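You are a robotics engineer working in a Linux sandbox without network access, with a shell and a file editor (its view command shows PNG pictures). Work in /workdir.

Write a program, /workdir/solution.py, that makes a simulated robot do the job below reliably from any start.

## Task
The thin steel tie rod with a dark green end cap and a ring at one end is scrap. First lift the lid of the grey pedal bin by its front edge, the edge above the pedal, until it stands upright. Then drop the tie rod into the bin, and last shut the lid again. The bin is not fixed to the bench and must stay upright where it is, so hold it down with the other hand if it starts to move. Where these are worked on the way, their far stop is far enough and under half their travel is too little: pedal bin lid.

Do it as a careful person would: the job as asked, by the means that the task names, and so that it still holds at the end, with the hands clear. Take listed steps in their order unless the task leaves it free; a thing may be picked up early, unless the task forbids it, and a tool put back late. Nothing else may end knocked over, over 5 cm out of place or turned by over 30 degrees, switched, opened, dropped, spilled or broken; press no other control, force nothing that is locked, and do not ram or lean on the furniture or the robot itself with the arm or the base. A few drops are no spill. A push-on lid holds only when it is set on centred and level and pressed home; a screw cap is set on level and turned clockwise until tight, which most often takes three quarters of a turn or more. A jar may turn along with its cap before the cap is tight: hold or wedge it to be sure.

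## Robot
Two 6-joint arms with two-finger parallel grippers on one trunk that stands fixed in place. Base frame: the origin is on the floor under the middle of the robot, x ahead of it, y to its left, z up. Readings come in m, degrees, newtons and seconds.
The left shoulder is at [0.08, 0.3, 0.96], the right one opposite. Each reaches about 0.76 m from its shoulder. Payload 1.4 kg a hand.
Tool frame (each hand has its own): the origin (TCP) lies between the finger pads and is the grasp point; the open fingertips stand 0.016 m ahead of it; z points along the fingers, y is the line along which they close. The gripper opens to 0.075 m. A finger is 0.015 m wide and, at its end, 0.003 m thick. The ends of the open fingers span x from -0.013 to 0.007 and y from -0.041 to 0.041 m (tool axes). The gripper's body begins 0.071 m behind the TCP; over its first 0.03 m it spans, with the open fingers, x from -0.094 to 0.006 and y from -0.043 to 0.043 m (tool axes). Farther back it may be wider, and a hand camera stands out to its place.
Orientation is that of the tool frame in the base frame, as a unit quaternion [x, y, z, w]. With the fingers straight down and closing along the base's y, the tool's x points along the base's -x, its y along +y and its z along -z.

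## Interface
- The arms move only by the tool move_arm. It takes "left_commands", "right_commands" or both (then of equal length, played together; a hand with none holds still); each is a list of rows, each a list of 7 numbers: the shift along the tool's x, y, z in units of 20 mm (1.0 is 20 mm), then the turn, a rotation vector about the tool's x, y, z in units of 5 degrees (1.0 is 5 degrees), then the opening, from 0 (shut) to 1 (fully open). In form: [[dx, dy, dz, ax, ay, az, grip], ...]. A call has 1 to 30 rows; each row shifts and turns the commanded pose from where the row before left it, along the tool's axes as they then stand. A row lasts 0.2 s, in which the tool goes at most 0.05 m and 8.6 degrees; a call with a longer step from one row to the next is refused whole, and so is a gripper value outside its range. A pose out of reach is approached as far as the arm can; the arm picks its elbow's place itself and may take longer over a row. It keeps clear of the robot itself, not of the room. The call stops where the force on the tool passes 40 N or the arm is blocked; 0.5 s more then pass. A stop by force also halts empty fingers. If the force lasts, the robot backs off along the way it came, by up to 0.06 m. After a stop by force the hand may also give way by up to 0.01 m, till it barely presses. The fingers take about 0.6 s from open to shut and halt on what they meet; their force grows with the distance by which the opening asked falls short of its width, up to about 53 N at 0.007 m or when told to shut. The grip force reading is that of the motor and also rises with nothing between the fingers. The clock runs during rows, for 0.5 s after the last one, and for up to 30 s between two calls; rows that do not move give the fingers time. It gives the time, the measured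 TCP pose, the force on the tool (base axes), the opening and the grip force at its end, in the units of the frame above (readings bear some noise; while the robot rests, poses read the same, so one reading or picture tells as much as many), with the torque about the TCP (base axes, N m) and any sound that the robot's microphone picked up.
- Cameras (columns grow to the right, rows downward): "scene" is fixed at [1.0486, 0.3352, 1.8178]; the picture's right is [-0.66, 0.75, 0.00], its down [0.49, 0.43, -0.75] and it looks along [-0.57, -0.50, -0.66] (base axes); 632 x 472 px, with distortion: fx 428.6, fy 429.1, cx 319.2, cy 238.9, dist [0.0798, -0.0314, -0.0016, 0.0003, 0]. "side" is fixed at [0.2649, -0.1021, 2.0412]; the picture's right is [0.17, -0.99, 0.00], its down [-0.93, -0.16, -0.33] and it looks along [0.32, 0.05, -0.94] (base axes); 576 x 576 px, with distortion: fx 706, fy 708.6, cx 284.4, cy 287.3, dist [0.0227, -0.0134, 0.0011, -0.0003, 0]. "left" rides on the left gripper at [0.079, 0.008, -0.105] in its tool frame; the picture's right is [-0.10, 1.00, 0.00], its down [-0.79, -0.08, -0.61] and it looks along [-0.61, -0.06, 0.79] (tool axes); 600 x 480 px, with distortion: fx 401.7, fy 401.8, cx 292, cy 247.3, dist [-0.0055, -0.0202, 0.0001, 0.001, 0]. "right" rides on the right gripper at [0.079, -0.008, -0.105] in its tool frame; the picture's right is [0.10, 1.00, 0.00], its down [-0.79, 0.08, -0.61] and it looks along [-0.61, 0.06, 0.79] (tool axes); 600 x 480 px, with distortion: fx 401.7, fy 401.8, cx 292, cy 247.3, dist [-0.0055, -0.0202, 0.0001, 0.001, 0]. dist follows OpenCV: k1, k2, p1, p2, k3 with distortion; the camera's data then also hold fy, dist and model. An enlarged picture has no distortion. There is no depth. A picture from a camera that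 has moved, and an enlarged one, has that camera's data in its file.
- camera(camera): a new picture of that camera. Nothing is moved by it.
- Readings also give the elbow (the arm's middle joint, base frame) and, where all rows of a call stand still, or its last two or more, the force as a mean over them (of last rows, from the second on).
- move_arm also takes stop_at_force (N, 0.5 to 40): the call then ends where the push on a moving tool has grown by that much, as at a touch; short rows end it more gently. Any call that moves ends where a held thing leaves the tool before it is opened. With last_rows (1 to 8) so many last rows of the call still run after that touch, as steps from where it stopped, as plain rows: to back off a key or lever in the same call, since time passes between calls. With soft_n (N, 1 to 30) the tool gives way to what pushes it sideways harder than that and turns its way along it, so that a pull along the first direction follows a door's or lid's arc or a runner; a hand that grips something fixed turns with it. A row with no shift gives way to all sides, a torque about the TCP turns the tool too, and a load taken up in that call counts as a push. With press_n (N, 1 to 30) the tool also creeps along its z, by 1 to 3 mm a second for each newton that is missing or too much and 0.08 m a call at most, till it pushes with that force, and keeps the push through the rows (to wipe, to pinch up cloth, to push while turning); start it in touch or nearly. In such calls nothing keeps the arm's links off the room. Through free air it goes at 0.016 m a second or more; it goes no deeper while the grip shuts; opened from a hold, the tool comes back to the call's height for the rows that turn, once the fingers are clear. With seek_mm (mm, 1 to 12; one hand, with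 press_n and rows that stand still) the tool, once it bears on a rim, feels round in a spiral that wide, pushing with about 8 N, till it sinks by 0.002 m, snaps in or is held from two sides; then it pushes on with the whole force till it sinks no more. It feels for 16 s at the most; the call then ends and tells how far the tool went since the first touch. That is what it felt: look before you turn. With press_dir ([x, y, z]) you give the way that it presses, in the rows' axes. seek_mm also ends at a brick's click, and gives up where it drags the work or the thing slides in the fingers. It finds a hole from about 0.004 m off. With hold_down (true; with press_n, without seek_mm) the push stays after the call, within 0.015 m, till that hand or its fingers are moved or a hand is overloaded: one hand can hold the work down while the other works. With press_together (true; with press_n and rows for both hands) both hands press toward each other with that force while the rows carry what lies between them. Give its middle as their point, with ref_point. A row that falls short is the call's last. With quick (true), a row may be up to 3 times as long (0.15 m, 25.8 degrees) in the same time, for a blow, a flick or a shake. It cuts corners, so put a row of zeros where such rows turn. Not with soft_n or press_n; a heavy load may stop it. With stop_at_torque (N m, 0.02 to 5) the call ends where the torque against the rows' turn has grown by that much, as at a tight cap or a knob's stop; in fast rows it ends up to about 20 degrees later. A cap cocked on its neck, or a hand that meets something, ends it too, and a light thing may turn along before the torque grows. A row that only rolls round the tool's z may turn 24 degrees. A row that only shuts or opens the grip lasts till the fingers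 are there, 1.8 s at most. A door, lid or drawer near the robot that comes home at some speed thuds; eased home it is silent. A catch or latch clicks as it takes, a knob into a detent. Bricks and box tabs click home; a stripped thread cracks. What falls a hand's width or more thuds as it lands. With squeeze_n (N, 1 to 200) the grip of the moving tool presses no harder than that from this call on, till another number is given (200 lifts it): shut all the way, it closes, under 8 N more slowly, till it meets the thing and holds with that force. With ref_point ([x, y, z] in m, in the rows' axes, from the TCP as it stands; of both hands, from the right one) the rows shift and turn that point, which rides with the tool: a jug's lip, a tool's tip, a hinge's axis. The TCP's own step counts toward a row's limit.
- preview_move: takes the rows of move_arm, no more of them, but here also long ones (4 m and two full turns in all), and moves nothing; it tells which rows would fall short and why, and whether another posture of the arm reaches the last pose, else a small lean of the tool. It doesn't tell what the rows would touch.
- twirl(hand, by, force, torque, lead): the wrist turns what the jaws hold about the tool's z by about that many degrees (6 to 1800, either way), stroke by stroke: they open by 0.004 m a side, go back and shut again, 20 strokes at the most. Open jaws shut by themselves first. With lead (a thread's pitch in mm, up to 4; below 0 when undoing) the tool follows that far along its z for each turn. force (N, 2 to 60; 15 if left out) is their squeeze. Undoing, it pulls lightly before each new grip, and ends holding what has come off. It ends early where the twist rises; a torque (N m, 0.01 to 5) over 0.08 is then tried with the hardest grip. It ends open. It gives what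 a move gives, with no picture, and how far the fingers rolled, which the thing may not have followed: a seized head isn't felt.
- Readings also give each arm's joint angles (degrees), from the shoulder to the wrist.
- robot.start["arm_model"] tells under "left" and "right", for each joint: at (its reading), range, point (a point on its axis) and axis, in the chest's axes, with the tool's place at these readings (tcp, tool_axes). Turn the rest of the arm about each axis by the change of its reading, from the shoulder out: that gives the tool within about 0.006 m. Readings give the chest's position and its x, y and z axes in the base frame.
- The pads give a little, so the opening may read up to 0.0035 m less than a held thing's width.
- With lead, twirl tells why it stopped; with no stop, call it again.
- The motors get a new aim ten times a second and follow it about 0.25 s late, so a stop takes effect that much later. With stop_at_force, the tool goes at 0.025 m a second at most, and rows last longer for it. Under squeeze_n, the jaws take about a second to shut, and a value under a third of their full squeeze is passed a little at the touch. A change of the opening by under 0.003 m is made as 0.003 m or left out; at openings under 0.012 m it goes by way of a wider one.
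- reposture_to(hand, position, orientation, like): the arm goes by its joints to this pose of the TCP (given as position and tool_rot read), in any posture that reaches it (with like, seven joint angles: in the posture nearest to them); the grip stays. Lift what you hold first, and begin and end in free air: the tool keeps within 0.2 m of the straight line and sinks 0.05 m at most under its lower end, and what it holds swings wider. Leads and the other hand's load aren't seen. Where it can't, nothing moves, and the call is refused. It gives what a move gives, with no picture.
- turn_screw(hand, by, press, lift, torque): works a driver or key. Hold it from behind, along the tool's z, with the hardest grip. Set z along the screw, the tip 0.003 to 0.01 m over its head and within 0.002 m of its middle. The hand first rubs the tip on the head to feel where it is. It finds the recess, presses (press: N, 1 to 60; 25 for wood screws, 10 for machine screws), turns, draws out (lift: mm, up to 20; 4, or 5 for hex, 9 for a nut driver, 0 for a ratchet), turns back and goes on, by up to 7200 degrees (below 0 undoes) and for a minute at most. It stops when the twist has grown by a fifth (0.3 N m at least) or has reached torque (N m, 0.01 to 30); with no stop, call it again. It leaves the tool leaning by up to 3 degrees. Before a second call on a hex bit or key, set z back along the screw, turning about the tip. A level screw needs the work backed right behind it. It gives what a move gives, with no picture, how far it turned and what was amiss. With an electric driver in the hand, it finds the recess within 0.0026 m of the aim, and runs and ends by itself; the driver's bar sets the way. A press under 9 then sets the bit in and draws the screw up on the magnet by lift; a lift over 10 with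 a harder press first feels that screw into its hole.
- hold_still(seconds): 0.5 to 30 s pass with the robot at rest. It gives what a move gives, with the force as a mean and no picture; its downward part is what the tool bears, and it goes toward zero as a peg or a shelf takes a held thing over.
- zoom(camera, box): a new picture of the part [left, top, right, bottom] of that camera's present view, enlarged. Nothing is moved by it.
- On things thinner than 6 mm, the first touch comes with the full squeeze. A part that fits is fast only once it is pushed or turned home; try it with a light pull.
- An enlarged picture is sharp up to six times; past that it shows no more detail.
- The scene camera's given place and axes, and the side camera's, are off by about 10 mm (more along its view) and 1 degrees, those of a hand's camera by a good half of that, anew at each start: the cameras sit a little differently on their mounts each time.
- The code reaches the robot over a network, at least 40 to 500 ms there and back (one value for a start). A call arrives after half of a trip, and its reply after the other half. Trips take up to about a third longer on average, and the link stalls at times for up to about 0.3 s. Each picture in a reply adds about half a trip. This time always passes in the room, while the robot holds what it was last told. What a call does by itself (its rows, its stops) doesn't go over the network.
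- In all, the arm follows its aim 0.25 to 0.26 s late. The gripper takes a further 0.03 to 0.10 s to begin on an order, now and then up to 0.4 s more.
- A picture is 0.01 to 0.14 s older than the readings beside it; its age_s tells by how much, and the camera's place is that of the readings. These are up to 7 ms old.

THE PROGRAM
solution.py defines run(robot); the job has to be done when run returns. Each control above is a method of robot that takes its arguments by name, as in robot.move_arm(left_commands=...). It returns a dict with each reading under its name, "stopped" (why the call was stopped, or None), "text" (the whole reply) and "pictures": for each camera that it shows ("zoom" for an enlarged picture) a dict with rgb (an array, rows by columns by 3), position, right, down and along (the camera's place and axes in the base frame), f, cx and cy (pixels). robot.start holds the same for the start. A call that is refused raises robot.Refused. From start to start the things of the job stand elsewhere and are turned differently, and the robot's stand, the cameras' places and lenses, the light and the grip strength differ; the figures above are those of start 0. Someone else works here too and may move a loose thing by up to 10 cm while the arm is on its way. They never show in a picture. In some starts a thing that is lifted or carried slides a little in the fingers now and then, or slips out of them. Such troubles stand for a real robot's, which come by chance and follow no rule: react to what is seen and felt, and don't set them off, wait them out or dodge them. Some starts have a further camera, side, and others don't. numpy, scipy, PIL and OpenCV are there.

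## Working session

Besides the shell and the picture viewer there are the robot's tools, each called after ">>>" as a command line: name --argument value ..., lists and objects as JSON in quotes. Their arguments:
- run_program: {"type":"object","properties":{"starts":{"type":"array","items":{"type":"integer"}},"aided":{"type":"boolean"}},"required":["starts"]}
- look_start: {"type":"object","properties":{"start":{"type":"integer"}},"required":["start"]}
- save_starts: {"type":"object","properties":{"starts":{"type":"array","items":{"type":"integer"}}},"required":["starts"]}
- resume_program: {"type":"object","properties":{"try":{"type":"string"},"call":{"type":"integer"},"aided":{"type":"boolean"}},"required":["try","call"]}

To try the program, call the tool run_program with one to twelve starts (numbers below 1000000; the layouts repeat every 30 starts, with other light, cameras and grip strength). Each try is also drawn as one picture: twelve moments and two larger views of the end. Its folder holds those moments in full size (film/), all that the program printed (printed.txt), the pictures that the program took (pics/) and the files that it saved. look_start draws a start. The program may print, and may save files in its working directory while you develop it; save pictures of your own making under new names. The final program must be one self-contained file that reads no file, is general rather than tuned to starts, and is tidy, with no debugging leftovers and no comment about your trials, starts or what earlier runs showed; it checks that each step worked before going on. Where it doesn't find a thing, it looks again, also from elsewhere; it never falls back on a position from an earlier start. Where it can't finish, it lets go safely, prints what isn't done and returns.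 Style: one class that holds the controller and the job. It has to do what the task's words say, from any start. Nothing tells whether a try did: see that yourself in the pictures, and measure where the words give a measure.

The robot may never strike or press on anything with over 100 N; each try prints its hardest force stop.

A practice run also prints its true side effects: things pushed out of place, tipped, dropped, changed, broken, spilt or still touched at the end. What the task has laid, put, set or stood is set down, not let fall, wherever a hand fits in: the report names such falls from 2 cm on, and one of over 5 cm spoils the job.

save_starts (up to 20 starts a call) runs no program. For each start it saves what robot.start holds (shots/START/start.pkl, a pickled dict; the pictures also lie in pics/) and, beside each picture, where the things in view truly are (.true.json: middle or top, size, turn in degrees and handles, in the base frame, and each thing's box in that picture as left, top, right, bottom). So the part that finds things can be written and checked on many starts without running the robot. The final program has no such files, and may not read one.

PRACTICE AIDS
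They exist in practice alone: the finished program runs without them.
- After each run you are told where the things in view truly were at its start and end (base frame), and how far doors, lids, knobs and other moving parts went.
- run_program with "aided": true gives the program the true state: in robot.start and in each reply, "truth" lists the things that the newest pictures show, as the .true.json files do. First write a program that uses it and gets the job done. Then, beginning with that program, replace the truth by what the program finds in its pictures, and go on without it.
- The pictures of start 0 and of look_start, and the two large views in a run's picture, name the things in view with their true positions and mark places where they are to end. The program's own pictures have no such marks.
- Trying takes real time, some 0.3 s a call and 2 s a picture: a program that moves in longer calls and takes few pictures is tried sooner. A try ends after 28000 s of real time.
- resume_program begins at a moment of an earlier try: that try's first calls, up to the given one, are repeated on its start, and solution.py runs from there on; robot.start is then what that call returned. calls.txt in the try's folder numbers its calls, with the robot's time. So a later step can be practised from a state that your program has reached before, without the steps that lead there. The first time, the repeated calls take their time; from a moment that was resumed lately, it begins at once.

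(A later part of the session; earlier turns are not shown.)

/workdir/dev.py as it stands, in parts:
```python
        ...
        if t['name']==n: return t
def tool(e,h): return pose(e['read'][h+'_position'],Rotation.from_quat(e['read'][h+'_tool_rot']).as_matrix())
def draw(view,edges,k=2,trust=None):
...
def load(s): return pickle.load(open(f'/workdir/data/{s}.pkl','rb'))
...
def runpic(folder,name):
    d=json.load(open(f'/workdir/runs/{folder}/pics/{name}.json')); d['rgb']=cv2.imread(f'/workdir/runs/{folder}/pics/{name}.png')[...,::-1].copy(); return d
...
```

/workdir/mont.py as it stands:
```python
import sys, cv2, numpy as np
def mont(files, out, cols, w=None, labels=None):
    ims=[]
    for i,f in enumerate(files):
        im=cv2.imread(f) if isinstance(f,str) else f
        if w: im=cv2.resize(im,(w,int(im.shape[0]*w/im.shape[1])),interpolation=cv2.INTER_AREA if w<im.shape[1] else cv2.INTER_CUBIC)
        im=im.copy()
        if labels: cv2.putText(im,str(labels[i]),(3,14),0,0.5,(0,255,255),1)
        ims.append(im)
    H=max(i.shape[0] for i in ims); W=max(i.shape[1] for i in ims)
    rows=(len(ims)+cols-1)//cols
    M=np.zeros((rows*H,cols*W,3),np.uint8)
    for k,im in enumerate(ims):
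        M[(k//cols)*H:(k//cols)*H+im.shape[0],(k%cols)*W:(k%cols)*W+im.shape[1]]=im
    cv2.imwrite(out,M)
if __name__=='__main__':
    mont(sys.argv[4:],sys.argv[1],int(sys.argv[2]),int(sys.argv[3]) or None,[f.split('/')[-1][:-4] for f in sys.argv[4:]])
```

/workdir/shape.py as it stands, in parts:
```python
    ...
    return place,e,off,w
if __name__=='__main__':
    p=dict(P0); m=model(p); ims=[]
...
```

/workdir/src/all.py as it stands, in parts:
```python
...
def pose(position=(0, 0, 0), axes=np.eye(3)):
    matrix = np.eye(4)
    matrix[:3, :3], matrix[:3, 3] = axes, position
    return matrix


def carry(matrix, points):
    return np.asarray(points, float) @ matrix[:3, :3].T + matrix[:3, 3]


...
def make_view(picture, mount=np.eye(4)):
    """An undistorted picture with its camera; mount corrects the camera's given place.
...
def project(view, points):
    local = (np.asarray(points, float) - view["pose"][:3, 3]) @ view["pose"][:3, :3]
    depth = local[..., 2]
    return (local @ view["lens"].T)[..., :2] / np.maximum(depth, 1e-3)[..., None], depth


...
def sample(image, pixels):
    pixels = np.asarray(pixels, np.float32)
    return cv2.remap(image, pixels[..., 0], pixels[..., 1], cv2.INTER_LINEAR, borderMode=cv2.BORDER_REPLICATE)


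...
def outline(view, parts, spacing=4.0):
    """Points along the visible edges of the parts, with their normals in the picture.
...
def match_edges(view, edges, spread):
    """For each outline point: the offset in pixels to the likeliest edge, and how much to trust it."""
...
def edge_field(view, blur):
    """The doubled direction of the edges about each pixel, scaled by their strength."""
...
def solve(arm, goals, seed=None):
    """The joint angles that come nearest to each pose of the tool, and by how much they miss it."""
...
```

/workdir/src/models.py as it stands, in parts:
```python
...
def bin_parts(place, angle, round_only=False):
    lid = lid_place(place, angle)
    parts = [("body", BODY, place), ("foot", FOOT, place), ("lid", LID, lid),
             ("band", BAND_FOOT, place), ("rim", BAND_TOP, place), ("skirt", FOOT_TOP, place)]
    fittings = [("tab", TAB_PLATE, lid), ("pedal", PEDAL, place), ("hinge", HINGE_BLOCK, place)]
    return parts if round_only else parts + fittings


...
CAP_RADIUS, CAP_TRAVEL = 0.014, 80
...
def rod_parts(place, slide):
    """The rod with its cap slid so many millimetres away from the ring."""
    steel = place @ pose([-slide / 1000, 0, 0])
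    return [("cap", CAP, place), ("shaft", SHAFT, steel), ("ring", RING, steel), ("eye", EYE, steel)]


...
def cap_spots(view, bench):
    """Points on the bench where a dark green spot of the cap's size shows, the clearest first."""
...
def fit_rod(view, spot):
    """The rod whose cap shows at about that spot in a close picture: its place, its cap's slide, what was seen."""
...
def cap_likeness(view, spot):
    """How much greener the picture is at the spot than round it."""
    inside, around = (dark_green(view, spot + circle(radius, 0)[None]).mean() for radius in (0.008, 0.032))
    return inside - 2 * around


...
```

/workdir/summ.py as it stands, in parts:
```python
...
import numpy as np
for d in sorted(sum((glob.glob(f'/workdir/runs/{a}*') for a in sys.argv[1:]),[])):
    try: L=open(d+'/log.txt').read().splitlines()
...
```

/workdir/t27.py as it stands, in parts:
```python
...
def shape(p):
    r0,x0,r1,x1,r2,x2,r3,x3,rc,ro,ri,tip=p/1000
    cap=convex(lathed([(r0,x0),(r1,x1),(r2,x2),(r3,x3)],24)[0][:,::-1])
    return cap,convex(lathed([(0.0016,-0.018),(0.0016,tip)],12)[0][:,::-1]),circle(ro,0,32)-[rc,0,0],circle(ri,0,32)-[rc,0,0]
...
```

>>> run_program --starts '[49,50,51,52,53,54,55,56,57,58,59,6]'

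```text
start 49: the program ran to its end; ended at 156 s after 69 calls; force stops 0; side effects: none; picture: runs/017_start49/film.png
truly, at the start (base frame, m): pedal bin lid middle [0.6, -0.149, 1.113], turned to -0.0 degrees (shut 0.0, open 94.0); handle tie rod middle [0.572, 0.093, 0.764], turned -90.0 degrees; pedal bin middle [0.6, -0.15, 0.922], turned -180.0 degrees; tie rod end cap middle [0.545, 0.093, 0.764], slid to 0.0002 (shut 0.0, open 0.08); pedal middle [0.6, 0.0, 0.789], turned to -0.0 degrees (shut 0.0, open 6.0); eye bolt middle [0.789, -0.238, 0.77], turned -90.0 degrees; eye bolt middle [0.788, -0.188, 0.796], turned -90.0 degrees; eye bolt middle [0.78, -0.155, 0.791], turned -90.0 degrees; wok handle middle [0.822, 0.38, 0.811], turned -74.0 degrees; eye bolt middle [0.801, -0.138, 0.77], turned -90.0 degrees
truly, at the end (base frame, m): pedal bin lid middle [0.6, -0.149, 1.113], turned to -0.0 degrees (shut 0.0, open 94.0); handle tie rod middle [0.628, -0.184, 0.788], turned -131.0 degrees; pedal bin middle [0.6, -0.15, 0.922], turned 180.0 degrees; tie rod end cap middle [0.612, -0.171, 0.788], slid to 0.0063 (shut 0.0, open 0.08); pedal middle [0.6, 0.0, 0.789], turned to -0.0 degrees (shut 0.0, open 6.0); nut middle [0.828, 0.295, 0.815], turned 16.0 degrees; wok handle middle [0.822, 0.38, 0.811], turned -74.0 degrees
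truly, parts that move: pedal bin lid turns from 0 (shut) to 94 (open) degrees: -0 at the start, -0 to 92.9 on the way, -0 at the end; tie rod end cap slides from 0 (shut) to 80 (open) mm: 0.2 at the start, -0 to 6.4 on the way, 6.3 at the end; pedal turns from 0 (shut) to 6 (open) degrees: -0 at the start, -0 to -0 on the way, -0 at the end
The tie rod is in the bin and the lid is shut.

start 50: the program ran to its end; ended at 149 s after 70 calls; force stops 0; side effects: none; picture: runs/017_start50/film.png
truly, at the start (base frame, m): pedal bin lid middle [0.6, -0.149, 1.113], turned to -0.0 degrees (shut 0.0, open 94.0); handle tie rod middle [0.572, 0.093, 0.764], turned -90.0 degrees; pedal bin middle [0.6, -0.15, 0.922], turned -180.0 degrees; tie rod end cap middle [0.545, 0.093, 0.764], slid to 0.0002 (shut 0.0, open 0.08); pedal middle [0.6, 0.0, 0.789], turned to -0.0 degrees (shut 0.0, open 6.0); eye bolt middle [0.789, -0.238, 0.77], turned -90.0 degrees; eye bolt middle [0.788, -0.188, 0.796], turned -90.0 degrees; eye bolt middle [0.78, -0.155, 0.791], turned -90.0 degrees; eye bolt middle [0.807, -0.205, 0.77], turned -90.0 degrees; wok handle middle [0.822, 0.38, 0.811], turned -74.0 degrees; eye bolt middle [0.801, -0.138, 0.77], turned -90.0 degrees
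truly, at the end (base frame, m): pedal bin lid middle [0.601, -0.15, 1.113], turned to -0.0 degrees (shut 0.0, open 94.0); handle tie rod middle [0.638, -0.173, 0.788], turned -132.0 degrees; pedal bin middle [0.601, -0.151, 0.922], turned -179.0 degrees; tie rod end cap middle [0.63, -0.166, 0.788], slid to 0.0157 (shut 0.0, open 0.08); pedal middle [0.599, -0.001, 0.789], turned to -0.0 degrees (shut 0.0, open 6.0); nut middle [0.828, 0.295, 0.815], turned 16.0 degrees; wok handle middle [0.822, 0.38, 0.811], turned -74.0 degrees
truly, parts that move: pedal bin lid turns from 0 (shut) to 94 (open) degrees: -0 at the start, -0 to 92.2 on the way, -0 at the end; tie rod end cap slides from 0 (shut) to 80 (open) mm: 0.2 at the start, 0 to 15.7 on the way, 15.7 at the end; pedal turns from 0 (shut) to 6 (open) degrees: -0 at the start, -0 to -0 on the way, -0 at the end
The tie rod is in the bin and the lid is shut.

start 51: the program ran to its end; ended at 139 s after 69 calls; force stops 0; side effects: none; picture: runs/017_start51/film.png
truly, at the start (base frame, m): pedal bin lid middle [0.6, -0.149, 1.113], turned to -0.0 degrees (shut 0.0, open 94.0); handle tie rod middle [0.572, 0.093, 0.764], turned -90.0 degrees; pedal bin middle [0.6, -0.15, 0.922], turned -180.0 degrees; tie rod end cap middle [0.545, 0.093, 0.764], slid to 0.0002 (shut 0.0, open 0.08); pedal middle [0.6, 0.0, 0.789], turned to -0.0 degrees (shut 0.0, open 6.0); eye bolt middle [0.789, -0.238, 0.77], turned -90.0 degrees; eye bolt middle [0.788, -0.188, 0.796], turned -90.0 degrees; eye bolt middle [0.78, -0.155, 0.791], turned -90.0 degrees; wok handle middle [0.822, 0.38, 0.811], turned -74.0 degrees; eye bolt middle [0.801, -0.138, 0.77], turned -90.0 degrees
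truly, at the end (base frame, m): pedal bin lid middle [0.601, -0.149, 1.113], turned to -0.0 degrees (shut 0.0, open 94.0); handle tie rod middle [0.632, -0.175, 0.788], turned -136.0 degrees; pedal bin middle [0.601, -0.15, 0.922], turned 180.0 degrees; tie rod end cap middle [0.625, -0.168, 0.788], slid to 0.0168 (shut 0.0, open 0.08); pedal middle [0.601, 0.0, 0.789], turned to -0.0 degrees (shut 0.0, open 6.0); nut middle [0.828, 0.295, 0.815], turned 16.0 degrees; wok handle middle [0.822, 0.38, 0.811], turned -74.0 degrees
truly, parts that move: pedal bin lid turns from 0 (shut) to 94 (open) degrees: -0 at the start, -0 to 93.9 on the way, -0 at the end; tie rod end cap slides from 0 (shut) to 80 (open) mm: 0.2 at the start, -0 to 16.8 on the way, 16.8 at the end; pedal turns from 0 (shut) to 6 (open) degrees: -0 at the start, -0 to -0 on the way, -0 at the end
The tie rod is in the bin and the lid is shut.

start 52: the program ran to its end; ended at 141 s after 67 calls; force stops 0; side effects: none; picture: runs/017_start52/film.png
truly, at the start (base frame, m): pedal bin lid middle [0.6, -0.149, 1.113], turned to -0.0 degrees (shut 0.0, open 94.0); handle tie rod middle [0.572, 0.093, 0.764], turned -90.0 degrees; pedal bin middle [0.6, -0.15, 0.922], turned -180.0 degrees; tie rod end cap middle [0.545, 0.093, 0.764], slid to 0.0002 (shut 0.0, open 0.08); pedal middle [0.6, 0.0, 0.789], turned to -0.0 degrees (shut 0.0, open 6.0); eye bolt middle [0.788, -0.188, 0.796], turned -90.0 degrees; eye bolt middle [0.78, -0.155, 0.791], turned -90.0 degrees; wok handle middle [0.822, 0.38, 0.811], turned -74.0 degrees; eye bolt middle [0.801, -0.138, 0.77], turned -90.0 degrees
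truly, at the end (base frame, m): pedal bin lid middle [0.601, -0.15, 1.113], turned to -0.0 degrees (shut 0.0, open 94.0); handle tie rod middle [0.637, -0.174, 0.788], turned -141.0 degrees; pedal bin middle [0.601, -0.151, 0.922], turned -180.0 degrees; pedal middle [0.6, -0.001, 0.789], turned to -0.0 degrees (shut 0.0, open 6.0); tie rod end cap middle [0.629, -0.164, 0.788], slid to 0.0142 (shut 0.0, open 0.08); nut middle [0.828, 0.295, 0.815], turned 16.0 degrees; wok handle middle [0.822, 0.38, 0.811], turned -74.0 degrees
truly, parts that move: pedal bin lid turns from 0 (shut) to 94 (open) degrees: -0 at the start, -0 to 93 on the way, -0 at the end; tie rod end cap slides from 0 (shut) to 80 (open) mm: 0.2 at the start, -0 to 14.2 on the way, 14.2 at the end; pedal turns from 0 (shut) to 6 (open) degrees: -0 at the start, -0 to -0 on the way, -0 at the end
The tie rod is in the bin and the lid is shut.

start 53: the program ran to its end; ended at 150 s after 67 calls; force stops 0; side effects: none; picture: runs/017_start53/film.png
truly, at the start (base frame, m): pedal bin lid middle [0.6, -0.149, 1.113], turned to -0.0 degrees (shut 0.0, open 94.0); handle tie rod middle [0.572, 0.093, 0.764], turned -90.0 degrees; pedal bin middle [0.6, -0.15, 0.922], turned -180.0 degrees; tie rod end cap middle [0.545, 0.093, 0.764], slid to 0.0002 (shut 0.0, open 0.08); pedal middle [0.6, 0.0, 0.789], turned to -0.0 degrees (shut 0.0, open 6.0); eye bolt middle [0.789, -0.238, 0.77], turned -90.0 degrees; eye bolt middle [0.788, -0.188, 0.796], turned -90.0 degrees; eye bolt middle [0.78, -0.155, 0.791], turned -90.0 degrees; eye bolt middle [0.807, -0.205, 0.77], turned -90.0 degrees; wok handle middle [0.822, 0.38, 0.811], turned -74.0 degrees; eye bolt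 middle [0.801, -0.138, 0.77], turned -90.0 degrees
truly, at the end (base frame, m): pedal bin lid middle [0.601, -0.15, 1.113], turned to -0.0 degrees (shut 0.0, open 94.0); handle tie rod middle [0.622, -0.186, 0.788], turned -135.0 degrees; pedal bin middle [0.601, -0.151, 0.922], turned -180.0 degrees; tie rod end cap middle [0.61, -0.173, 0.788], slid to 0.0097 (shut 0.0, open 0.08); pedal middle [0.6, -0.001, 0.789], turned to -0.0 degrees (shut 0.0, open 6.0); wok handle middle [0.822, 0.38, 0.811], turned -74.0 degrees
truly, parts that move: pedal bin lid turns from 0 (shut) to 94 (open) degrees: -0 at the start, -0 to 92.1 on the way, -0 at the end; tie rod end cap slides from 0 (shut) to 80 (open) mm: 0.2 at the start, -0 to 9.8 on the way, 9.7 at the end; pedal turns from 0 (shut) to 6 (open) degrees: -0 at the start, -0 to -0 on the way, -0 at the end
The tie rod is in the bin and the lid is shut.

start 54: the program ran to its end; ended at 151 s after 63 calls; force stops 0; side effects: none; picture: runs/017_start54/film.png
truly, at the start (base frame, m): pedal bin lid middle [0.6, -0.149, 1.113], turned to -0.0 degrees (shut 0.0, open 94.0); handle tie rod middle [0.572, 0.093, 0.764], turned -90.0 degrees; pedal bin middle [0.6, -0.15, 0.922], turned -180.0 degrees; tie rod end cap middle [0.545, 0.093, 0.764], slid to 0.0002 (shut 0.0, open 0.08); pedal middle [0.6, 0.0, 0.789], turned to -0.0 degrees (shut 0.0, open 6.0); eye bolt middle [0.789, -0.238, 0.77], turned -90.0 degrees; eye bolt middle [0.788, -0.188, 0.796], turned -90.0 degrees; eye bolt middle [0.78, -0.155, 0.791], turned -90.0 degrees; eye bolt middle [0.807, -0.205, 0.77], turned -90.0 degrees; wok handle middle [0.822, 0.38, 0.811], turned -74.0 degrees; eye bolt middle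 [0.801, -0.138, 0.77], turned -90.0 degrees
truly, at the end (base frame, m): pedal bin lid middle [0.599, -0.151, 1.113], turned to -0.0 degrees (shut 0.0, open 94.0); handle tie rod middle [0.625, -0.179, 0.788], turned -127.0 degrees; pedal bin middle [0.599, -0.152, 0.922], turned 178.0 degrees; tie rod end cap middle [0.617, -0.173, 0.788], slid to 0.0175 (shut 0.0, open 0.08); pedal middle [0.603, -0.002, 0.789], turned to -0.0 degrees (shut 0.0, open 6.0); nut middle [0.828, 0.295, 0.815], turned 16.0 degrees; wok handle middle [0.822, 0.38, 0.811], turned -74.0 degrees
truly, parts that move: pedal bin lid turns from 0 (shut) to 94 (open) degrees: -0 at the start, -0 to 93.8 on the way, -0 at the end; tie rod end cap slides from 0 (shut) to 80 (open) mm: 0.2 at the start, 0 to 17.5 on the way, 17.5 at the end; pedal turns from 0 (shut) to 6 (open) degrees: -0 at the start, -0 to -0 on the way, -0 at the end
The tie rod is in the bin and the lid is shut.

start 55: the program ran to its end; ended at 162 s after 69 calls; force stops 0; side effects: none; picture: runs/017_start55/film.png
truly, at the start (base frame, m): pedal bin lid middle [0.6, -0.149, 1.113], turned to -0.0 degrees (shut 0.0, open 94.0); handle tie rod middle [0.572, 0.093, 0.764], turned -90.0 degrees; pedal bin middle [0.6, -0.15, 0.922], turned -180.0 degrees; tie rod end cap middle [0.545, 0.093, 0.764], slid to 0.0002 (shut 0.0, open 0.08); pedal middle [0.6, 0.0, 0.789], turned to -0.0 degrees (shut 0.0, open 6.0); wok handle middle [0.822, 0.38, 0.811], turned -74.0 degrees
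truly, at the end (base frame, m): pedal bin lid middle [0.601, -0.15, 1.113], turned to -0.0 degrees (shut 0.0, open 94.0); handle tie rod middle [0.631, -0.179, 0.788], turned -132.0 degrees; pedal bin middle [0.601, -0.152, 0.922], turned -179.0 degrees; tie rod end cap middle [0.62, -0.169, 0.788], slid to 0.0121 (shut 0.0, open 0.08); pedal middle [0.599, -0.002, 0.789], turned to -0.0 degrees (shut 0.0, open 6.0); nut middle [0.828, 0.295, 0.815], turned 16.0 degrees; wok handle middle [0.822, 0.38, 0.811], turned -74.0 degrees
truly, parts that move: pedal bin lid turns from 0 (shut) to 94 (open) degrees: -0 at the start, -0 to 92.8 on the way, -0 at the end; tie rod end cap slides from 0 (shut) to 80 (open) mm: 0.2 at the start, -0 to 12.2 on the way, 12.1 at the end; pedal turns from 0 (shut) to 6 (open) degrees: -0 at the start, -0 to -0 on the way, -0 at the end
The tie rod is in the bin and the lid is shut.

start 56: the program ran to its end; ended at 153 s after 70 calls; force stops 0; side effects: none; picture: runs/017_start56/film.png
truly, at the start (base frame, m): pedal bin lid middle [0.6, -0.149, 1.113], turned to -0.0 degrees (shut 0.0, open 94.0); handle tie rod middle [0.572, 0.093, 0.764], turned -90.0 degrees; pedal bin middle [0.6, -0.15, 0.922], turned -180.0 degrees; tie rod end cap middle [0.545, 0.093, 0.764], slid to 0.0002 (shut 0.0, open 0.08); pedal middle [0.6, 0.0, 0.789], turned to -0.0 degrees (shut 0.0, open 6.0); eye bolt middle [0.789, -0.238, 0.77], turned -90.0 degrees; eye bolt middle [0.788, -0.188, 0.796], turned -90.0 degrees; eye bolt middle [0.78, -0.155, 0.791], turned -90.0 degrees; eye bolt middle [0.807, -0.205, 0.77], turned -90.0 degrees; eye bolt middle [0.801, -0.138, 0.77], turned -90.0 degrees
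truly, at the end (base frame, m): pedal bin lid middle [0.602, -0.152, 1.113], turned to -0.0 degrees (shut 0.0, open 94.0); handle tie rod middle [0.626, -0.19, 0.788], turned -129.0 degrees; pedal bin middle [0.602, -0.153, 0.922], turned -179.0 degrees; tie rod end cap middle [0.609, -0.175, 0.788], slid to 0.0043 (shut 0.0, open 0.08); pedal middle [0.599, -0.003, 0.789], turned to -0.0 degrees (shut 0.0, open 6.0); nut middle [0.828, 0.295, 0.815], turned 16.0 degrees; wok handle middle [0.822, 0.38, 0.811], turned -74.0 degrees
truly, parts that move: pedal bin lid turns from 0 (shut) to 94 (open) degrees: -0 at the start, -0 to 91.3 on the way, -0 at the end; tie rod end cap slides from 0 (shut) to 80 (open) mm: 0.2 at the start, -0 to 4.3 on the way, 4.3 at the end; pedal turns from 0 (shut) to 6 (open) degrees: -0 at the start, -0 to -0 on the way, -0 at the end
The tie rod is in the bin and the lid is shut.

start 57: the program ran to its end; ended at 182 s after 108 calls; force stops 0; side effects: none; picture: runs/017_start57/film.png
truly, at the start (base frame, m): pedal bin lid middle [0.6, -0.149, 1.113], turned to -0.0 degrees (shut 0.0, open 94.0); handle tie rod middle [0.572, 0.093, 0.764], turned -90.0 degrees; pedal bin middle [0.6, -0.15, 0.922], turned -180.0 degrees; tie rod end cap middle [0.545, 0.093, 0.764], slid to 0.0002 (shut 0.0, open 0.08); pedal middle [0.6, 0.0, 0.789], turned to -0.0 degrees (shut 0.0, open 6.0); eye bolt middle [0.789, -0.238, 0.77], turned -90.0 degrees; eye bolt middle [0.788, -0.188, 0.796], turned -90.0 degrees; eye bolt middle [0.78, -0.155, 0.791], turned -90.0 degrees; wok handle middle [0.822, 0.38, 0.811], turned -74.0 degrees; eye bolt middle [0.801, -0.138, 0.77], turned -90.0 degrees
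truly, at the end (base frame, m): pedal bin lid middle [0.601, -0.15, 1.113], turned to -0.0 degrees (shut 0.0, open 94.0); handle tie rod middle [0.632, -0.179, 0.788], turned -145.0 degrees; pedal bin middle [0.601, -0.151, 0.922], turned -180.0 degrees; pedal middle [0.6, -0.001, 0.789], turned to -0.0 degrees (shut 0.0, open 6.0); tie rod end cap middle [0.624, -0.166, 0.788], slid to 0.0121 (shut 0.0, open 0.08); nut middle [0.828, 0.295, 0.815], turned 16.0 degrees; wok handle middle [0.822, 0.38, 0.811], turned -74.0 degrees
truly, parts that move: pedal bin lid turns from 0 (shut) to 94 (open) degrees: -0 at the start, -0 to 93.2 on the way, -0 at the end; tie rod end cap slides from 0 (shut) to 80 (open) mm: 0.2 at the start, -0 to 12.1 on the way, 12.1 at the end; pedal turns from 0 (shut) to 6 (open) degrees: -0 at the start, -0 to -0 on the way, -0 at the end
discard_rod: the rod may have missed the bin
discard_rod: no hand can take the rod where it lies
discard_rod: no hand can take the rod where it lies
discard_rod: no hand can take the rod where it lies
discard_rod: no hand can take the rod where it lies
discard_rod: no hand can take the rod where it lies
Not done: drop the tie rod into the bin

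start 58: the program ran to its end; ended at 135 s after 69 calls; force stops 0; side effects: none; picture: runs/017_start58/film.png
truly, at the start (base frame, m): pedal bin lid middle [0.6, -0.149, 1.113], turned to -0.0 degrees (shut 0.0, open 94.0); handle tie rod middle [0.572, 0.093, 0.764], turned -90.0 degrees; pedal bin middle [0.6, -0.15, 0.922], turned -180.0 degrees; tie rod end cap middle [0.545, 0.093, 0.764], slid to 0.0002 (shut 0.0, open 0.08); pedal middle [0.6, 0.0, 0.789], turned to -0.0 degrees (shut 0.0, open 6.0); eye bolt middle [0.789, -0.238, 0.77], turned -90.0 degrees; eye bolt middle [0.788, -0.188, 0.796], turned -90.0 degrees; eye bolt middle [0.78, -0.155, 0.791], turned -90.0 degrees; wok handle middle [0.822, 0.38, 0.811], turned -74.0 degrees; eye bolt middle [0.801, -0.138, 0.77], turned -90.0 degrees
truly, at the end (base frame, m): pedal bin lid middle [0.601, -0.15, 1.113], turned to -0.0 degrees (shut 0.0, open 94.0); handle tie rod middle [0.635, -0.176, 0.788], turned -138.0 degrees; pedal bin middle [0.601, -0.151, 0.922], turned -179.0 degrees; tie rod end cap middle [0.626, -0.166, 0.788], slid to 0.0138 (shut 0.0, open 0.08); pedal middle [0.6, -0.001, 0.789], turned to -0.0 degrees (shut 0.0, open 6.0); nut middle [0.828, 0.295, 0.815], turned 16.0 degrees; wok handle middle [0.822, 0.38, 0.811], turned -74.0 degrees
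truly, parts that move: pedal bin lid turns from 0 (shut) to 94 (open) degrees: -0 at the start, -0 to 92.8 on the way, -0 at the end; tie rod end cap slides from 0 (shut) to 80 (open) mm: 0.2 at the start, -0 to 13.8 on the way, 13.8 at the end; pedal turns from 0 (shut) to 6 (open) degrees: -0 at the start, -0 to -0 on the way, -0 at the end
The tie rod is in the bin and the lid is shut.

start 59: the program ran to its end; ended at 153 s after 69 calls; force stops 0; side effects: none; picture: runs/017_start59/film.png
truly, at the start (base frame, m): pedal bin lid middle [0.6, -0.149, 1.113], turned to -0.0 degrees (shut 0.0, open 94.0); handle tie rod middle [0.572, 0.093, 0.764], turned -90.0 degrees; pedal bin middle [0.6, -0.15, 0.922], turned -180.0 degrees; tie rod end cap middle [0.545, 0.093, 0.764], slid to 0.0002 (shut 0.0, open 0.08); pedal middle [0.6, 0.0, 0.789], turned to -0.0 degrees (shut 0.0, open 6.0); wok handle middle [0.822, 0.38, 0.811], turned -74.0 degrees
truly, at the end (base frame, m): pedal bin lid middle [0.6, -0.149, 1.113], turned to -0.0 degrees (shut 0.0, open 94.0); handle tie rod middle [0.63, -0.181, 0.788], turned -133.0 degrees; pedal bin middle [0.6, -0.15, 0.922], turned 180.0 degrees; tie rod end cap middle [0.621, -0.172, 0.788], slid to 0.014 (shut 0.0, open 0.08); pedal middle [0.601, 0.0, 0.789], turned to -0.0 degrees (shut 0.0, open 6.0); nut middle [0.828, 0.295, 0.815], turned 16.0 degrees; wok handle middle [0.822, 0.38, 0.811], turned -74.0 degrees
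truly, parts that move: pedal bin lid turns from 0 (shut) to 94 (open) degrees: -0 at the start, -0 to 93.2 on the way, -0 at the end; tie rod end cap slides from 0 (shut) to 80 (open) mm: 0.2 at the start, 0 to 14 on the way, 14 at the end; pedal turns from 0 (shut) to 6 (open) degrees: -0 at the start, -0 to -0 on the way, -0 at the end
The tie rod is in the bin and the lid is shut.

start 6: the program ran to its end; ended at 142 s after 65 calls; force stops 0; side effects: none; picture: runs/017_start6/film.png
truly, at the start (base frame, m): pedal bin lid middle [0.6, -0.199, 1.113], turned to -0.0 degrees (shut 0.0, open 94.0); handle tie rod middle [0.572, 0.043, 0.764], turned -90.0 degrees; pedal bin middle [0.6, -0.2, 0.922], turned -180.0 degrees; tie rod end cap middle [0.545, 0.043, 0.764], slid to 0.0002 (shut 0.0, open 0.08); pedal middle [0.6, -0.05, 0.789], turned to -0.0 degrees (shut 0.0, open 6.0); wok handle middle [0.822, 0.33, 0.811], turned -74.0 degrees
truly, at the end (base frame, m): pedal bin lid middle [0.6, -0.199, 1.113], turned to -0.0 degrees (shut 0.0, open 94.0); handle tie rod middle [0.631, -0.228, 0.788], turned -143.0 degrees; pedal bin middle [0.6, -0.2, 0.922], turned 180.0 degrees; tie rod end cap middle [0.616, -0.209, 0.788], slid to 0.0028 (shut 0.0, open 0.08); pedal middle [0.601, -0.05, 0.789], turned to -0.0 degrees (shut 0.0, open 6.0); wok handle middle [0.822, 0.33, 0.811], turned -74.0 degrees
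truly, parts that move: pedal bin lid turns from 0 (shut) to 94 (open) degrees: -0 at the start, -0 to 93.4 on the way, -0 at the end; tie rod end cap slides from 0 (shut) to 80 (open) mm: 0.2 at the start, 0 to 2.8 on the way, 2.8 at the end; pedal turns from 0 (shut) to 6 (open) degrees: -0 at the start, -0 to -0 on the way, -0 at the end
The tie rod is in the bin and the lid is shut.
```

```bash
cd /workdir && python3 summ.py 017; grep -n -E "spot_rod|drop_rod|scan|look_over" runs/017_start57/log.txt | cut -c1-260; ls runs/017_start57/*.jpg
```

```text
49 | cams2 | tab 84/77/80 85/84/80 78/48/94 69/-/- | w049 027 | lid 0.25 42.4 58.8 75.4 92.4 76.4 60.1 45.2 0.18 0.37 | minall 78 | Fmax 8 | rod 82/91/93 71/79/75 | dz 4 F6 q57 | 
50 | cams2 | tab 84/86/75 82/84/67 72/36/76 71/-/- | w050 026 | lid -0.8 43.6 59.8 75.9 90.9 75.9 61 46.1 -0.7 -0.7 | minall 76 | Fmax 11 | rod 68/86/71 76/81/77 | dz 4 F5 q58 | 
51 | cams2 | tab 79/71/75 84/84/75 71/36/83 73/-/- | w049 028 | lid 0.15 43.2 59.9 76.3 93.6 77.5 61.5 46.5 0.24 0.10 | minall 78 | Fmax 13 | rod 79/91/71 74/77/77 | dz 3 F6 q58 | 
52 | cams2 | tab 87/86/81 86/85/78 79/65/63 67/-/- | w050 029 | lid -0.0 42.0 58.6 76.0 92.9 77.3 60.8 45.5 0.02 -0.0 | minall 80 | Fmax 10 | rod 75/87/76 76/80/74 | dz 3 F5 q54 | 
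53 | cams2 | tab 81/83/63 84/84/78 77/63/64 70/-/- | w048 029 | lid 0.18 41.1 58.6 75.0 91.7 75.6 59.3 43.4 0.20 0.14 | minall 79 | Fmax 8 | rod 71/86/53 73/80/72 | dz 5 F7 q56 | 
54 | cams1 | tab 82/77/76 85/83/81 78/60/77 67/-/- | w049 028 | lid 0.09 None 58.5 75.9 93.4 77.2 61.4 46.5 1.58 1.44 | minall 73 | Fmax 13 | rod 75/87/76 68/76/65 | dz -4 F7 q65 | 
55 | cams2 | tab 89/89/85 86/88/79 77/65/51 70/-/- | w049 029 | lid -0.0 43.3 59.7 75.9 92.5 76.6 60.5 45.6 0.06 -0.0 | minall 82 | Fmax 8 | rod 72/89/71 77/81/82 | dz 3 F6 q57 | 
56 | cams2 | tab 88/89/87 87/85/82 80/66/73 71/-/- | w049 027 | lid 0.48 42.1 57.9 74.5 92.0 74.1 57.9 43.5 0.72 0.49 | minall 80 | Fmax 13 | rod 69/91/51 77/83/73 | dz 3 F6 q54 | 
57 | cams2 | tab 87/85/84 88/86/82 80/64/68 67/-/- | w048 028 | lid 0.03 43.3 59.2 76.1 93.3 76.7 61.3 46.7 0.15 0.05 | minall 77 | Fmax 7 | rod 78/83/73 77/83/73 | dz 1 F6 q57 | ERR11
58 | cams2 | tab 85/81/69 87/88/76 78/53/85 72/-/- | w051 026 | lid 0.28 42.6 58.9 75.3 91.9 75.3 60.2 46.2 0.41 0.36 | minall 72 | Fmax 12 | rod 86/93/92 79/83/81 | dz 5 F5 q62 | 
59 | cams2 | tab 86/80/79 87/86/80 79/69/64 72/-/- | w050 029 | lid -0.0 42.8 59.6 75.9 93.3 77.1 60.5 45.2 0.09 -0.0 | minall 76 | Fmax 10 | rod 70/87/64 75/77/77 | dz -2 F5 q60 | 
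6 | cams2 | tab 85/78/84 86/87/78 76/58/60 62/-/- | w048 027 | lid 0.11 43.1 59.9 75.6 92.6 77.0 60.7 45.5 0.11 0.10 | minall 80 | Fmax 11 | rod 73/83/60 78/85/72 | dz 5 F6 q66 | 
33:  60.0   spot_rod() -> P[0.5473, 0.092, 0.7661]h-0.2 cpu 1.5 seen all:0.78 cap:0.83 eye:0.81 ring:0.78 shaft:0.73
38:  65.7     look_over(left,[0.5473,0.09203,0.7661]) -> P[0.5454, 0.0907, 0.7661]h0.8 cpu 1.5 | tool [0.448 0.139 0.901] F [-0.8  1.2 -1. ] w 0.0750 err [-1.3  1.5 -3.4] [-0.   0.9  3.6] q [23 26 89 46 89 -1] seen all:0.77 cap:0.83 eye:0.68 ring:0.85 shaft:0.
58:  96.4   drop_rod() -> None cpu 1.1 heard thud | tool [ 0.587 -0.141  1.258] F [-1.4  0.5  0.6] w 0.0000 err [-1.3  1.5 -3.4] [-0.   0.9  3.6] q [ 39  45  44 -22  89   3]
61: 104.7   spot_rod() -> P[0.8189, -0.3275, 0.7661]h18.6 cpu 3.9 seen all:0.69 cap:0.56 eye:0.70 ring:0.70 shaft:0.76
65: 110.6   spot_rod() -> P[0.8188, -0.3273, 0.7661]h18.1 cpu 3.9 seen all:0.68 cap:0.55 eye:0.70 ring:0.66 shaft:0.75
72: 117.0   spot_rod() -> P[0.8188, -0.3271, 0.7661]h17.7 cpu 4.0 seen all:0.68 cap:0.57 eye:0.69 ring:0.65 shaft:0.78
79: 123.5   spot_rod() -> P[0.819, -0.3272, 0.7661]h17.8 cpu 4.0 seen all:0.69 cap:0.56 eye:0.71 ring:0.67 shaft:0.77
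86: 129.9   spot_rod() -> P[0.8189, -0.3273, 0.7661]h18.0 cpu 4.3 seen all:0.68 cap:0.56 eye:0.67 ring:0.68 shaft:0.76
93: 136.6   spot_rod() -> P[0.8188, -0.3269, 0.7661]h18.0 cpu 4.1 seen all:0.68 cap:0.51 eye:0.68 ring:0.70 shaft:0.76
runs/017_start57/fit_000_spot_bin.jpg
runs/017_start57/fit_005_measure_bin.jpg
runs/017_start57/fit_006_sight_bin.jpg
runs/017_start57/fit_008_sight_bin.jpg
runs/017_start57/fit_011_sight_bin.jpg
runs/017_start57/fit_018_measure_bin.jpg
runs/017_start57/fit_022_measure_bin.jpg
runs/017_start57/fit_025_measure_bin.jpg
runs/017_start57/fit_028_measure_bin.jpg
runs/017_start57/fit_032_spot_rod.jpg
runs/017_start57/fit_036_sight_bin.jpg
runs/017_start57/fit_037_look_over.jpg
runs/017_start57/fit_060_spot_rod.jpg
runs/017_start57/fit_064_spot_rod.jpg
runs/017_start57/fit_071_spot_rod.jpg
runs/017_start57/fit_078_spot_rod.jpg
runs/017_start57/fit_085_spot_rod.jpg
runs/017_start57/fit_092_spot_rod.jpg
runs/017_start57/fit_101_measure_bin.jpg
runs/017_start57/fit_105_measure_bin.jpg
runs/017_start57/fit_109_measure_bin.jpg
runs/017_start57/fit_112_measure_bin.jpg
runs/017_start57/fit_121_measure_bin.jpg
```

View /workdir/runs/017_start57/fit_060_spot_rod.jpg

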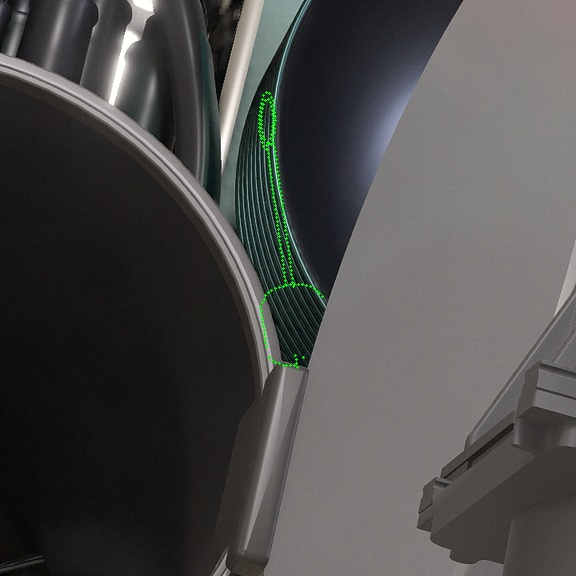

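View /workdir/runs/017_start57/film.png

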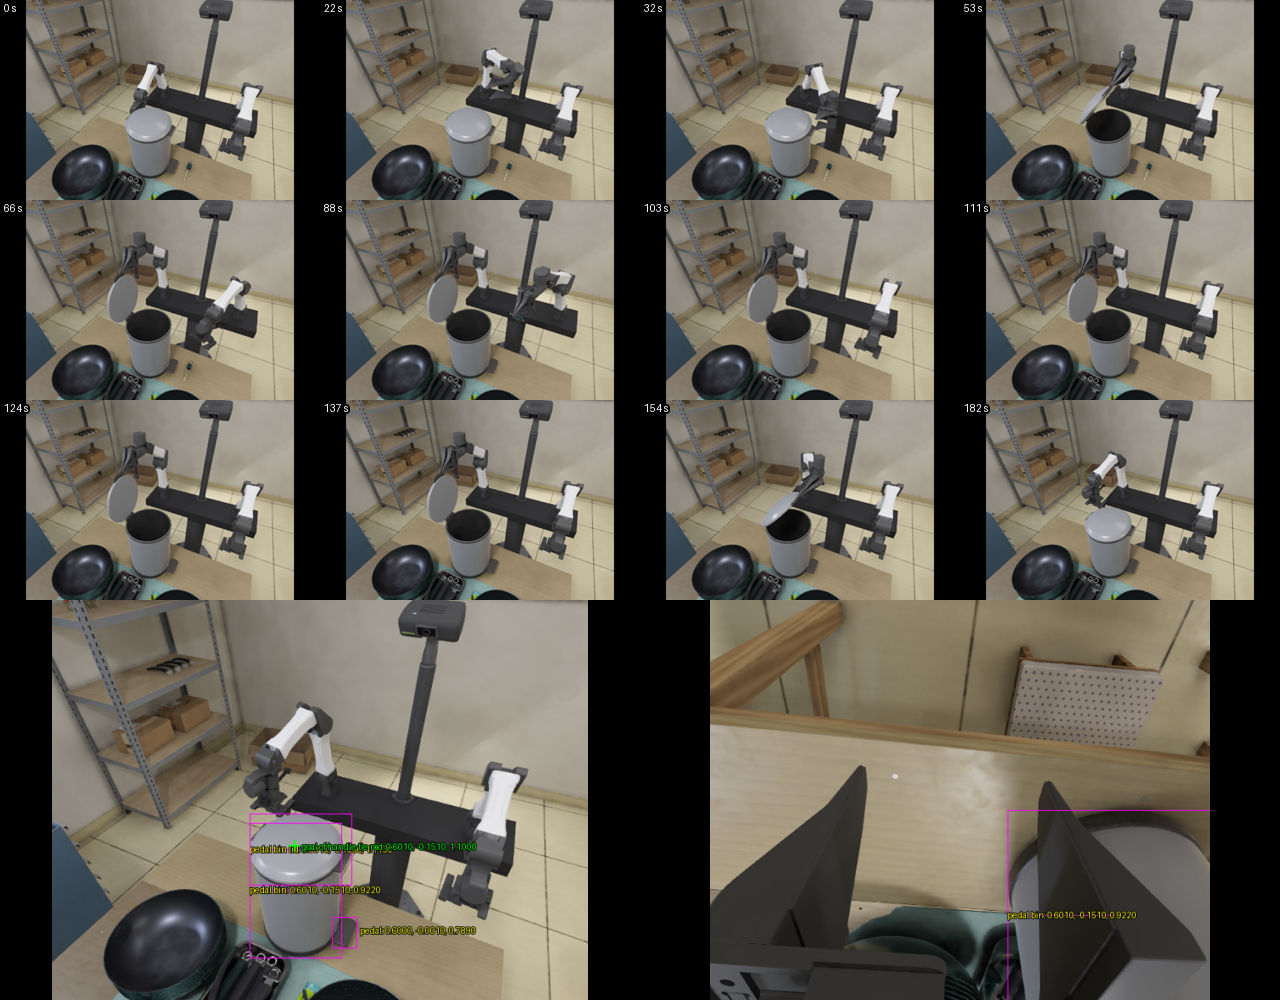

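```bash
cd /workdir && cat > t35.py <<'E'
from dev import *
import os,re,sys
from multiprocessing import Pool
def layout(s):
    m=s%30
    if m in (0,3,6,9,12): return (.6,-.2)
    if m in (1,4,7,10,13,15): return (.55,-.15)
    return (.6,-.15)
def chance(v,pl,sl):
    out=[]
    for dy in (-0.014,-0.008,0.008,0.014):
        e=outline(v,rod_parts(pl@pose([0,dy,0]),sl),5)
        t=match_edges(v,e,1.5)[1] if len(e['names']) else np.zeros(0)
        k=e['names']=='shaft'
        out.append(t[k].mean() if k.any() else 0)
    return out
def inner(v,pl):
    g=np.stack(np.meshgrid(np.linspace(-.009,.009,19),np.linspace(-.008,.008,17),[0]),-1)[:,:,0]
    px=project(v,carry(pl,g))[0]
    f=edge_field(v,0.5); return float(np.linalg.norm(sample(f,px),axis=-1).mean())
def work(d):
    f=d.split('/')[-1]; s=int(f.split('start')[1]); B=pose([*layout(s),.75]); near=carry(B,[-0.055,0.243,CAP_RADIUS]); rows=[]
    names=sorted(x[:-4] for x in os.listdir(d+'/pics') if x.endswith('.png'))
    done=[]
    for n in names:
        if not (n.endswith('zoom') or n.endswith('left')) or n.startswith('000'): continue
        pic=runpic(f,n); v=make_view(pic)
        if n.endswith('zoom'):
            dep=abs((np.array(pic['position'])[2]-.764)/np.array(pic['along'])[2])
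            if v['rgb'].shape[1]/2/pic['f']*dep>0.2: continue
            v['masks']=[(sh,p) for nm,sh,p in bin_parts(B,93) if nm in('body','lid','tab','pedal')]
        for sp in cap_spots(v,.752):
            if cap_likeness(v,sp)<0.4: continue
            key=(n[-4:],tuple(np.round(pic['position'],2)),tuple(np.round(sp[:2],2)))
            if key in done: continue
            done.append(key)
            pl,sl,seen=fit_rod(v,sp)
            rows.append((f,n,sp[:2],np.linalg.norm((sp-near)[:2])<0.06,cap_likeness(v,pl[:3,3]),seen,chance(v,pl,sl),inner(v,pl)))
    return rows
if __name__=='__main__':
    ds=sorted(sum((glob.glob(f'runs/{a}*') for a in sys.argv[1:]),[]))
    rows=sum(Pool(2).map(work,ds),[])
    pickle.dump(rows,open('r35.pkl','wb'))
    print(len(rows))
E
time OMP_NUM_THREADS=1 OPENBLAS_NUM_THREADS=1 timeout 560 python3 t35.py 017 014 013 015 016 011
```

```text
399
real	4m9.747s
user	7m46.150s
sys	0m11.163s
```

```bash
cd /workdir && cat > t36.py <<'E'
import pickle,numpy as np
np.set_printoptions(precision=2,suppress=True,linewidth=200)
R=pickle.load(open('r35.pkl','rb'))
acc=lambda r:r[5].get('cap',0)>.45 and r[5].get('shaft',0)>.45 and r[5].get('all',0)>.55 and r[4]>.5
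T=[r for r in R if r[3] and acc(r)]; F=[r for r in R if not r[3] and acc(r)]
print(len(T),len(F),sum(r[3] for r in R))
for kind in('zoom','left'):
    A=np.array([[r[5]['all'],r[5]['cap'],r[5]['shaft'],r[4],np.mean(r[6]),r[5]['shaft']-np.mean(r[6]),r[7]] for r in T if r[1].endswith(kind)])
    print(kind,len(A),'all cap shaft col chance diff inner');print(np.percentile(A,[0,2,10,50,90,98,100],axis=0))
for r in F: print(r[0],r[1],r[2],'all %.2f cap %.2f sh %.2f col %.2f'%(r[5]['all'],r[5]['cap'],r[5]['shaft'],r[4]),np.array(r[6]),'inner %.2f'%r[7])
E
python3 t36.py
```

```text
135 2 145
zoom 12 all cap shaft col chance diff inner
[[0.66 0.67 0.55 0.86 0.03 0.44 0.26]
 [0.66 0.71 0.55 0.86 0.03 0.44 0.28]
 [0.68 0.83 0.55 0.86 0.06 0.44 0.35]
 [0.72 0.83 0.61 0.9  0.09 0.52 0.37]
 [0.74 0.86 0.66 0.92 0.19 0.6  0.4 ]
 [0.78 0.86 0.8  0.93 0.2  0.77 0.41]
 [0.79 0.87 0.84 0.93 0.2  0.82 0.41]]
left 123 all cap shaft col chance diff inner
[[0.56 0.51 0.53 0.51 0.03 0.46 0.08]
 [0.61 0.54 0.55 0.54 0.03 0.46 0.14]
 [0.63 0.61 0.62 0.66 0.05 0.5  0.34]
 [0.72 0.78 0.73 0.83 0.11 0.61 0.48]
 [0.79 0.84 0.81 0.9  0.17 0.69 0.54]
 [0.81 0.87 0.83 0.92 0.22 0.75 0.56]
 [0.84 0.9  0.9  0.99 0.26 0.79 0.66]]
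016_start36 114_left [ 0.59 -0.  ] all 0.72 cap 0.75 sh 0.76 col 0.79 [0.08 0.14 0.19 0.18] inner 0.55
016_start36 158_left [ 0.59 -0.  ] all 0.76 cap 0.76 sh 0.81 col 0.74 [0.18 0.1  0.32 0.15] inner 0.48
```

```bash
cd /workdir && cp r35.pkl r35a.pkl && python3 - <<'E'
s=open('t35.py').read()
s=s.replace("""            dep=abs((np.array(pic['position'])[2]-.764)/np.array(pic['along'])[2])
""","""            ray=v['pose'][:3,:3]@np.linalg.solve(v['lens'],[v['rgb'].shape[1]/2,v['rgb'].shape[0]/2,1]); dep=abs((np.array(pic['position'])[2]-.764)/ray[2])
""").replace("(n.endswith('zoom') or n.endswith('left'))","n.endswith('zoom')")
open('t35.py','w').write(s)
E
time OMP_NUM_THREADS=1 OPENBLAS_NUM_THREADS=1 timeout 560 python3 t35.py 017 014 013 015 016 011 010; python3 t36.py
```

```text
215
57 4 57
zoom 57 all cap shaft col chance diff inner
[[0.66 0.67 0.51 0.86 0.03 0.43 0.26]
 [0.66 0.76 0.55 0.86 0.03 0.44 0.28]
 [0.68 0.81 0.57 0.86 0.04 0.46 0.3 ]
 [0.73 0.86 0.64 0.92 0.06 0.59 0.32]
 [0.78 0.91 0.82 1.   0.14 0.74 0.38]
 [0.82 0.92 0.9  1.   0.19 0.81 0.4 ]
 [0.86 0.93 0.93 1.   0.2  0.85 0.41]]
left 0 all cap shaft col chance diff inner
real	3m7.002s
user	5m46.911s
sys	0m10.052s
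Traceback (most recent call last):
  File "/workdir/t36.py", line 9, in <module>
    print(kind,len(A),'all cap shaft col chance diff inner');print(np.percentile(A,[0,2,10,50,90,98,100],axis=0))
                                                                   ~~~~~~~~~~~~~^^^^^^^^^^^^^^^^^^^^^^^^^^^^^^^^
IndexError: index -1 is out of bounds for axis 0 with size 0
```

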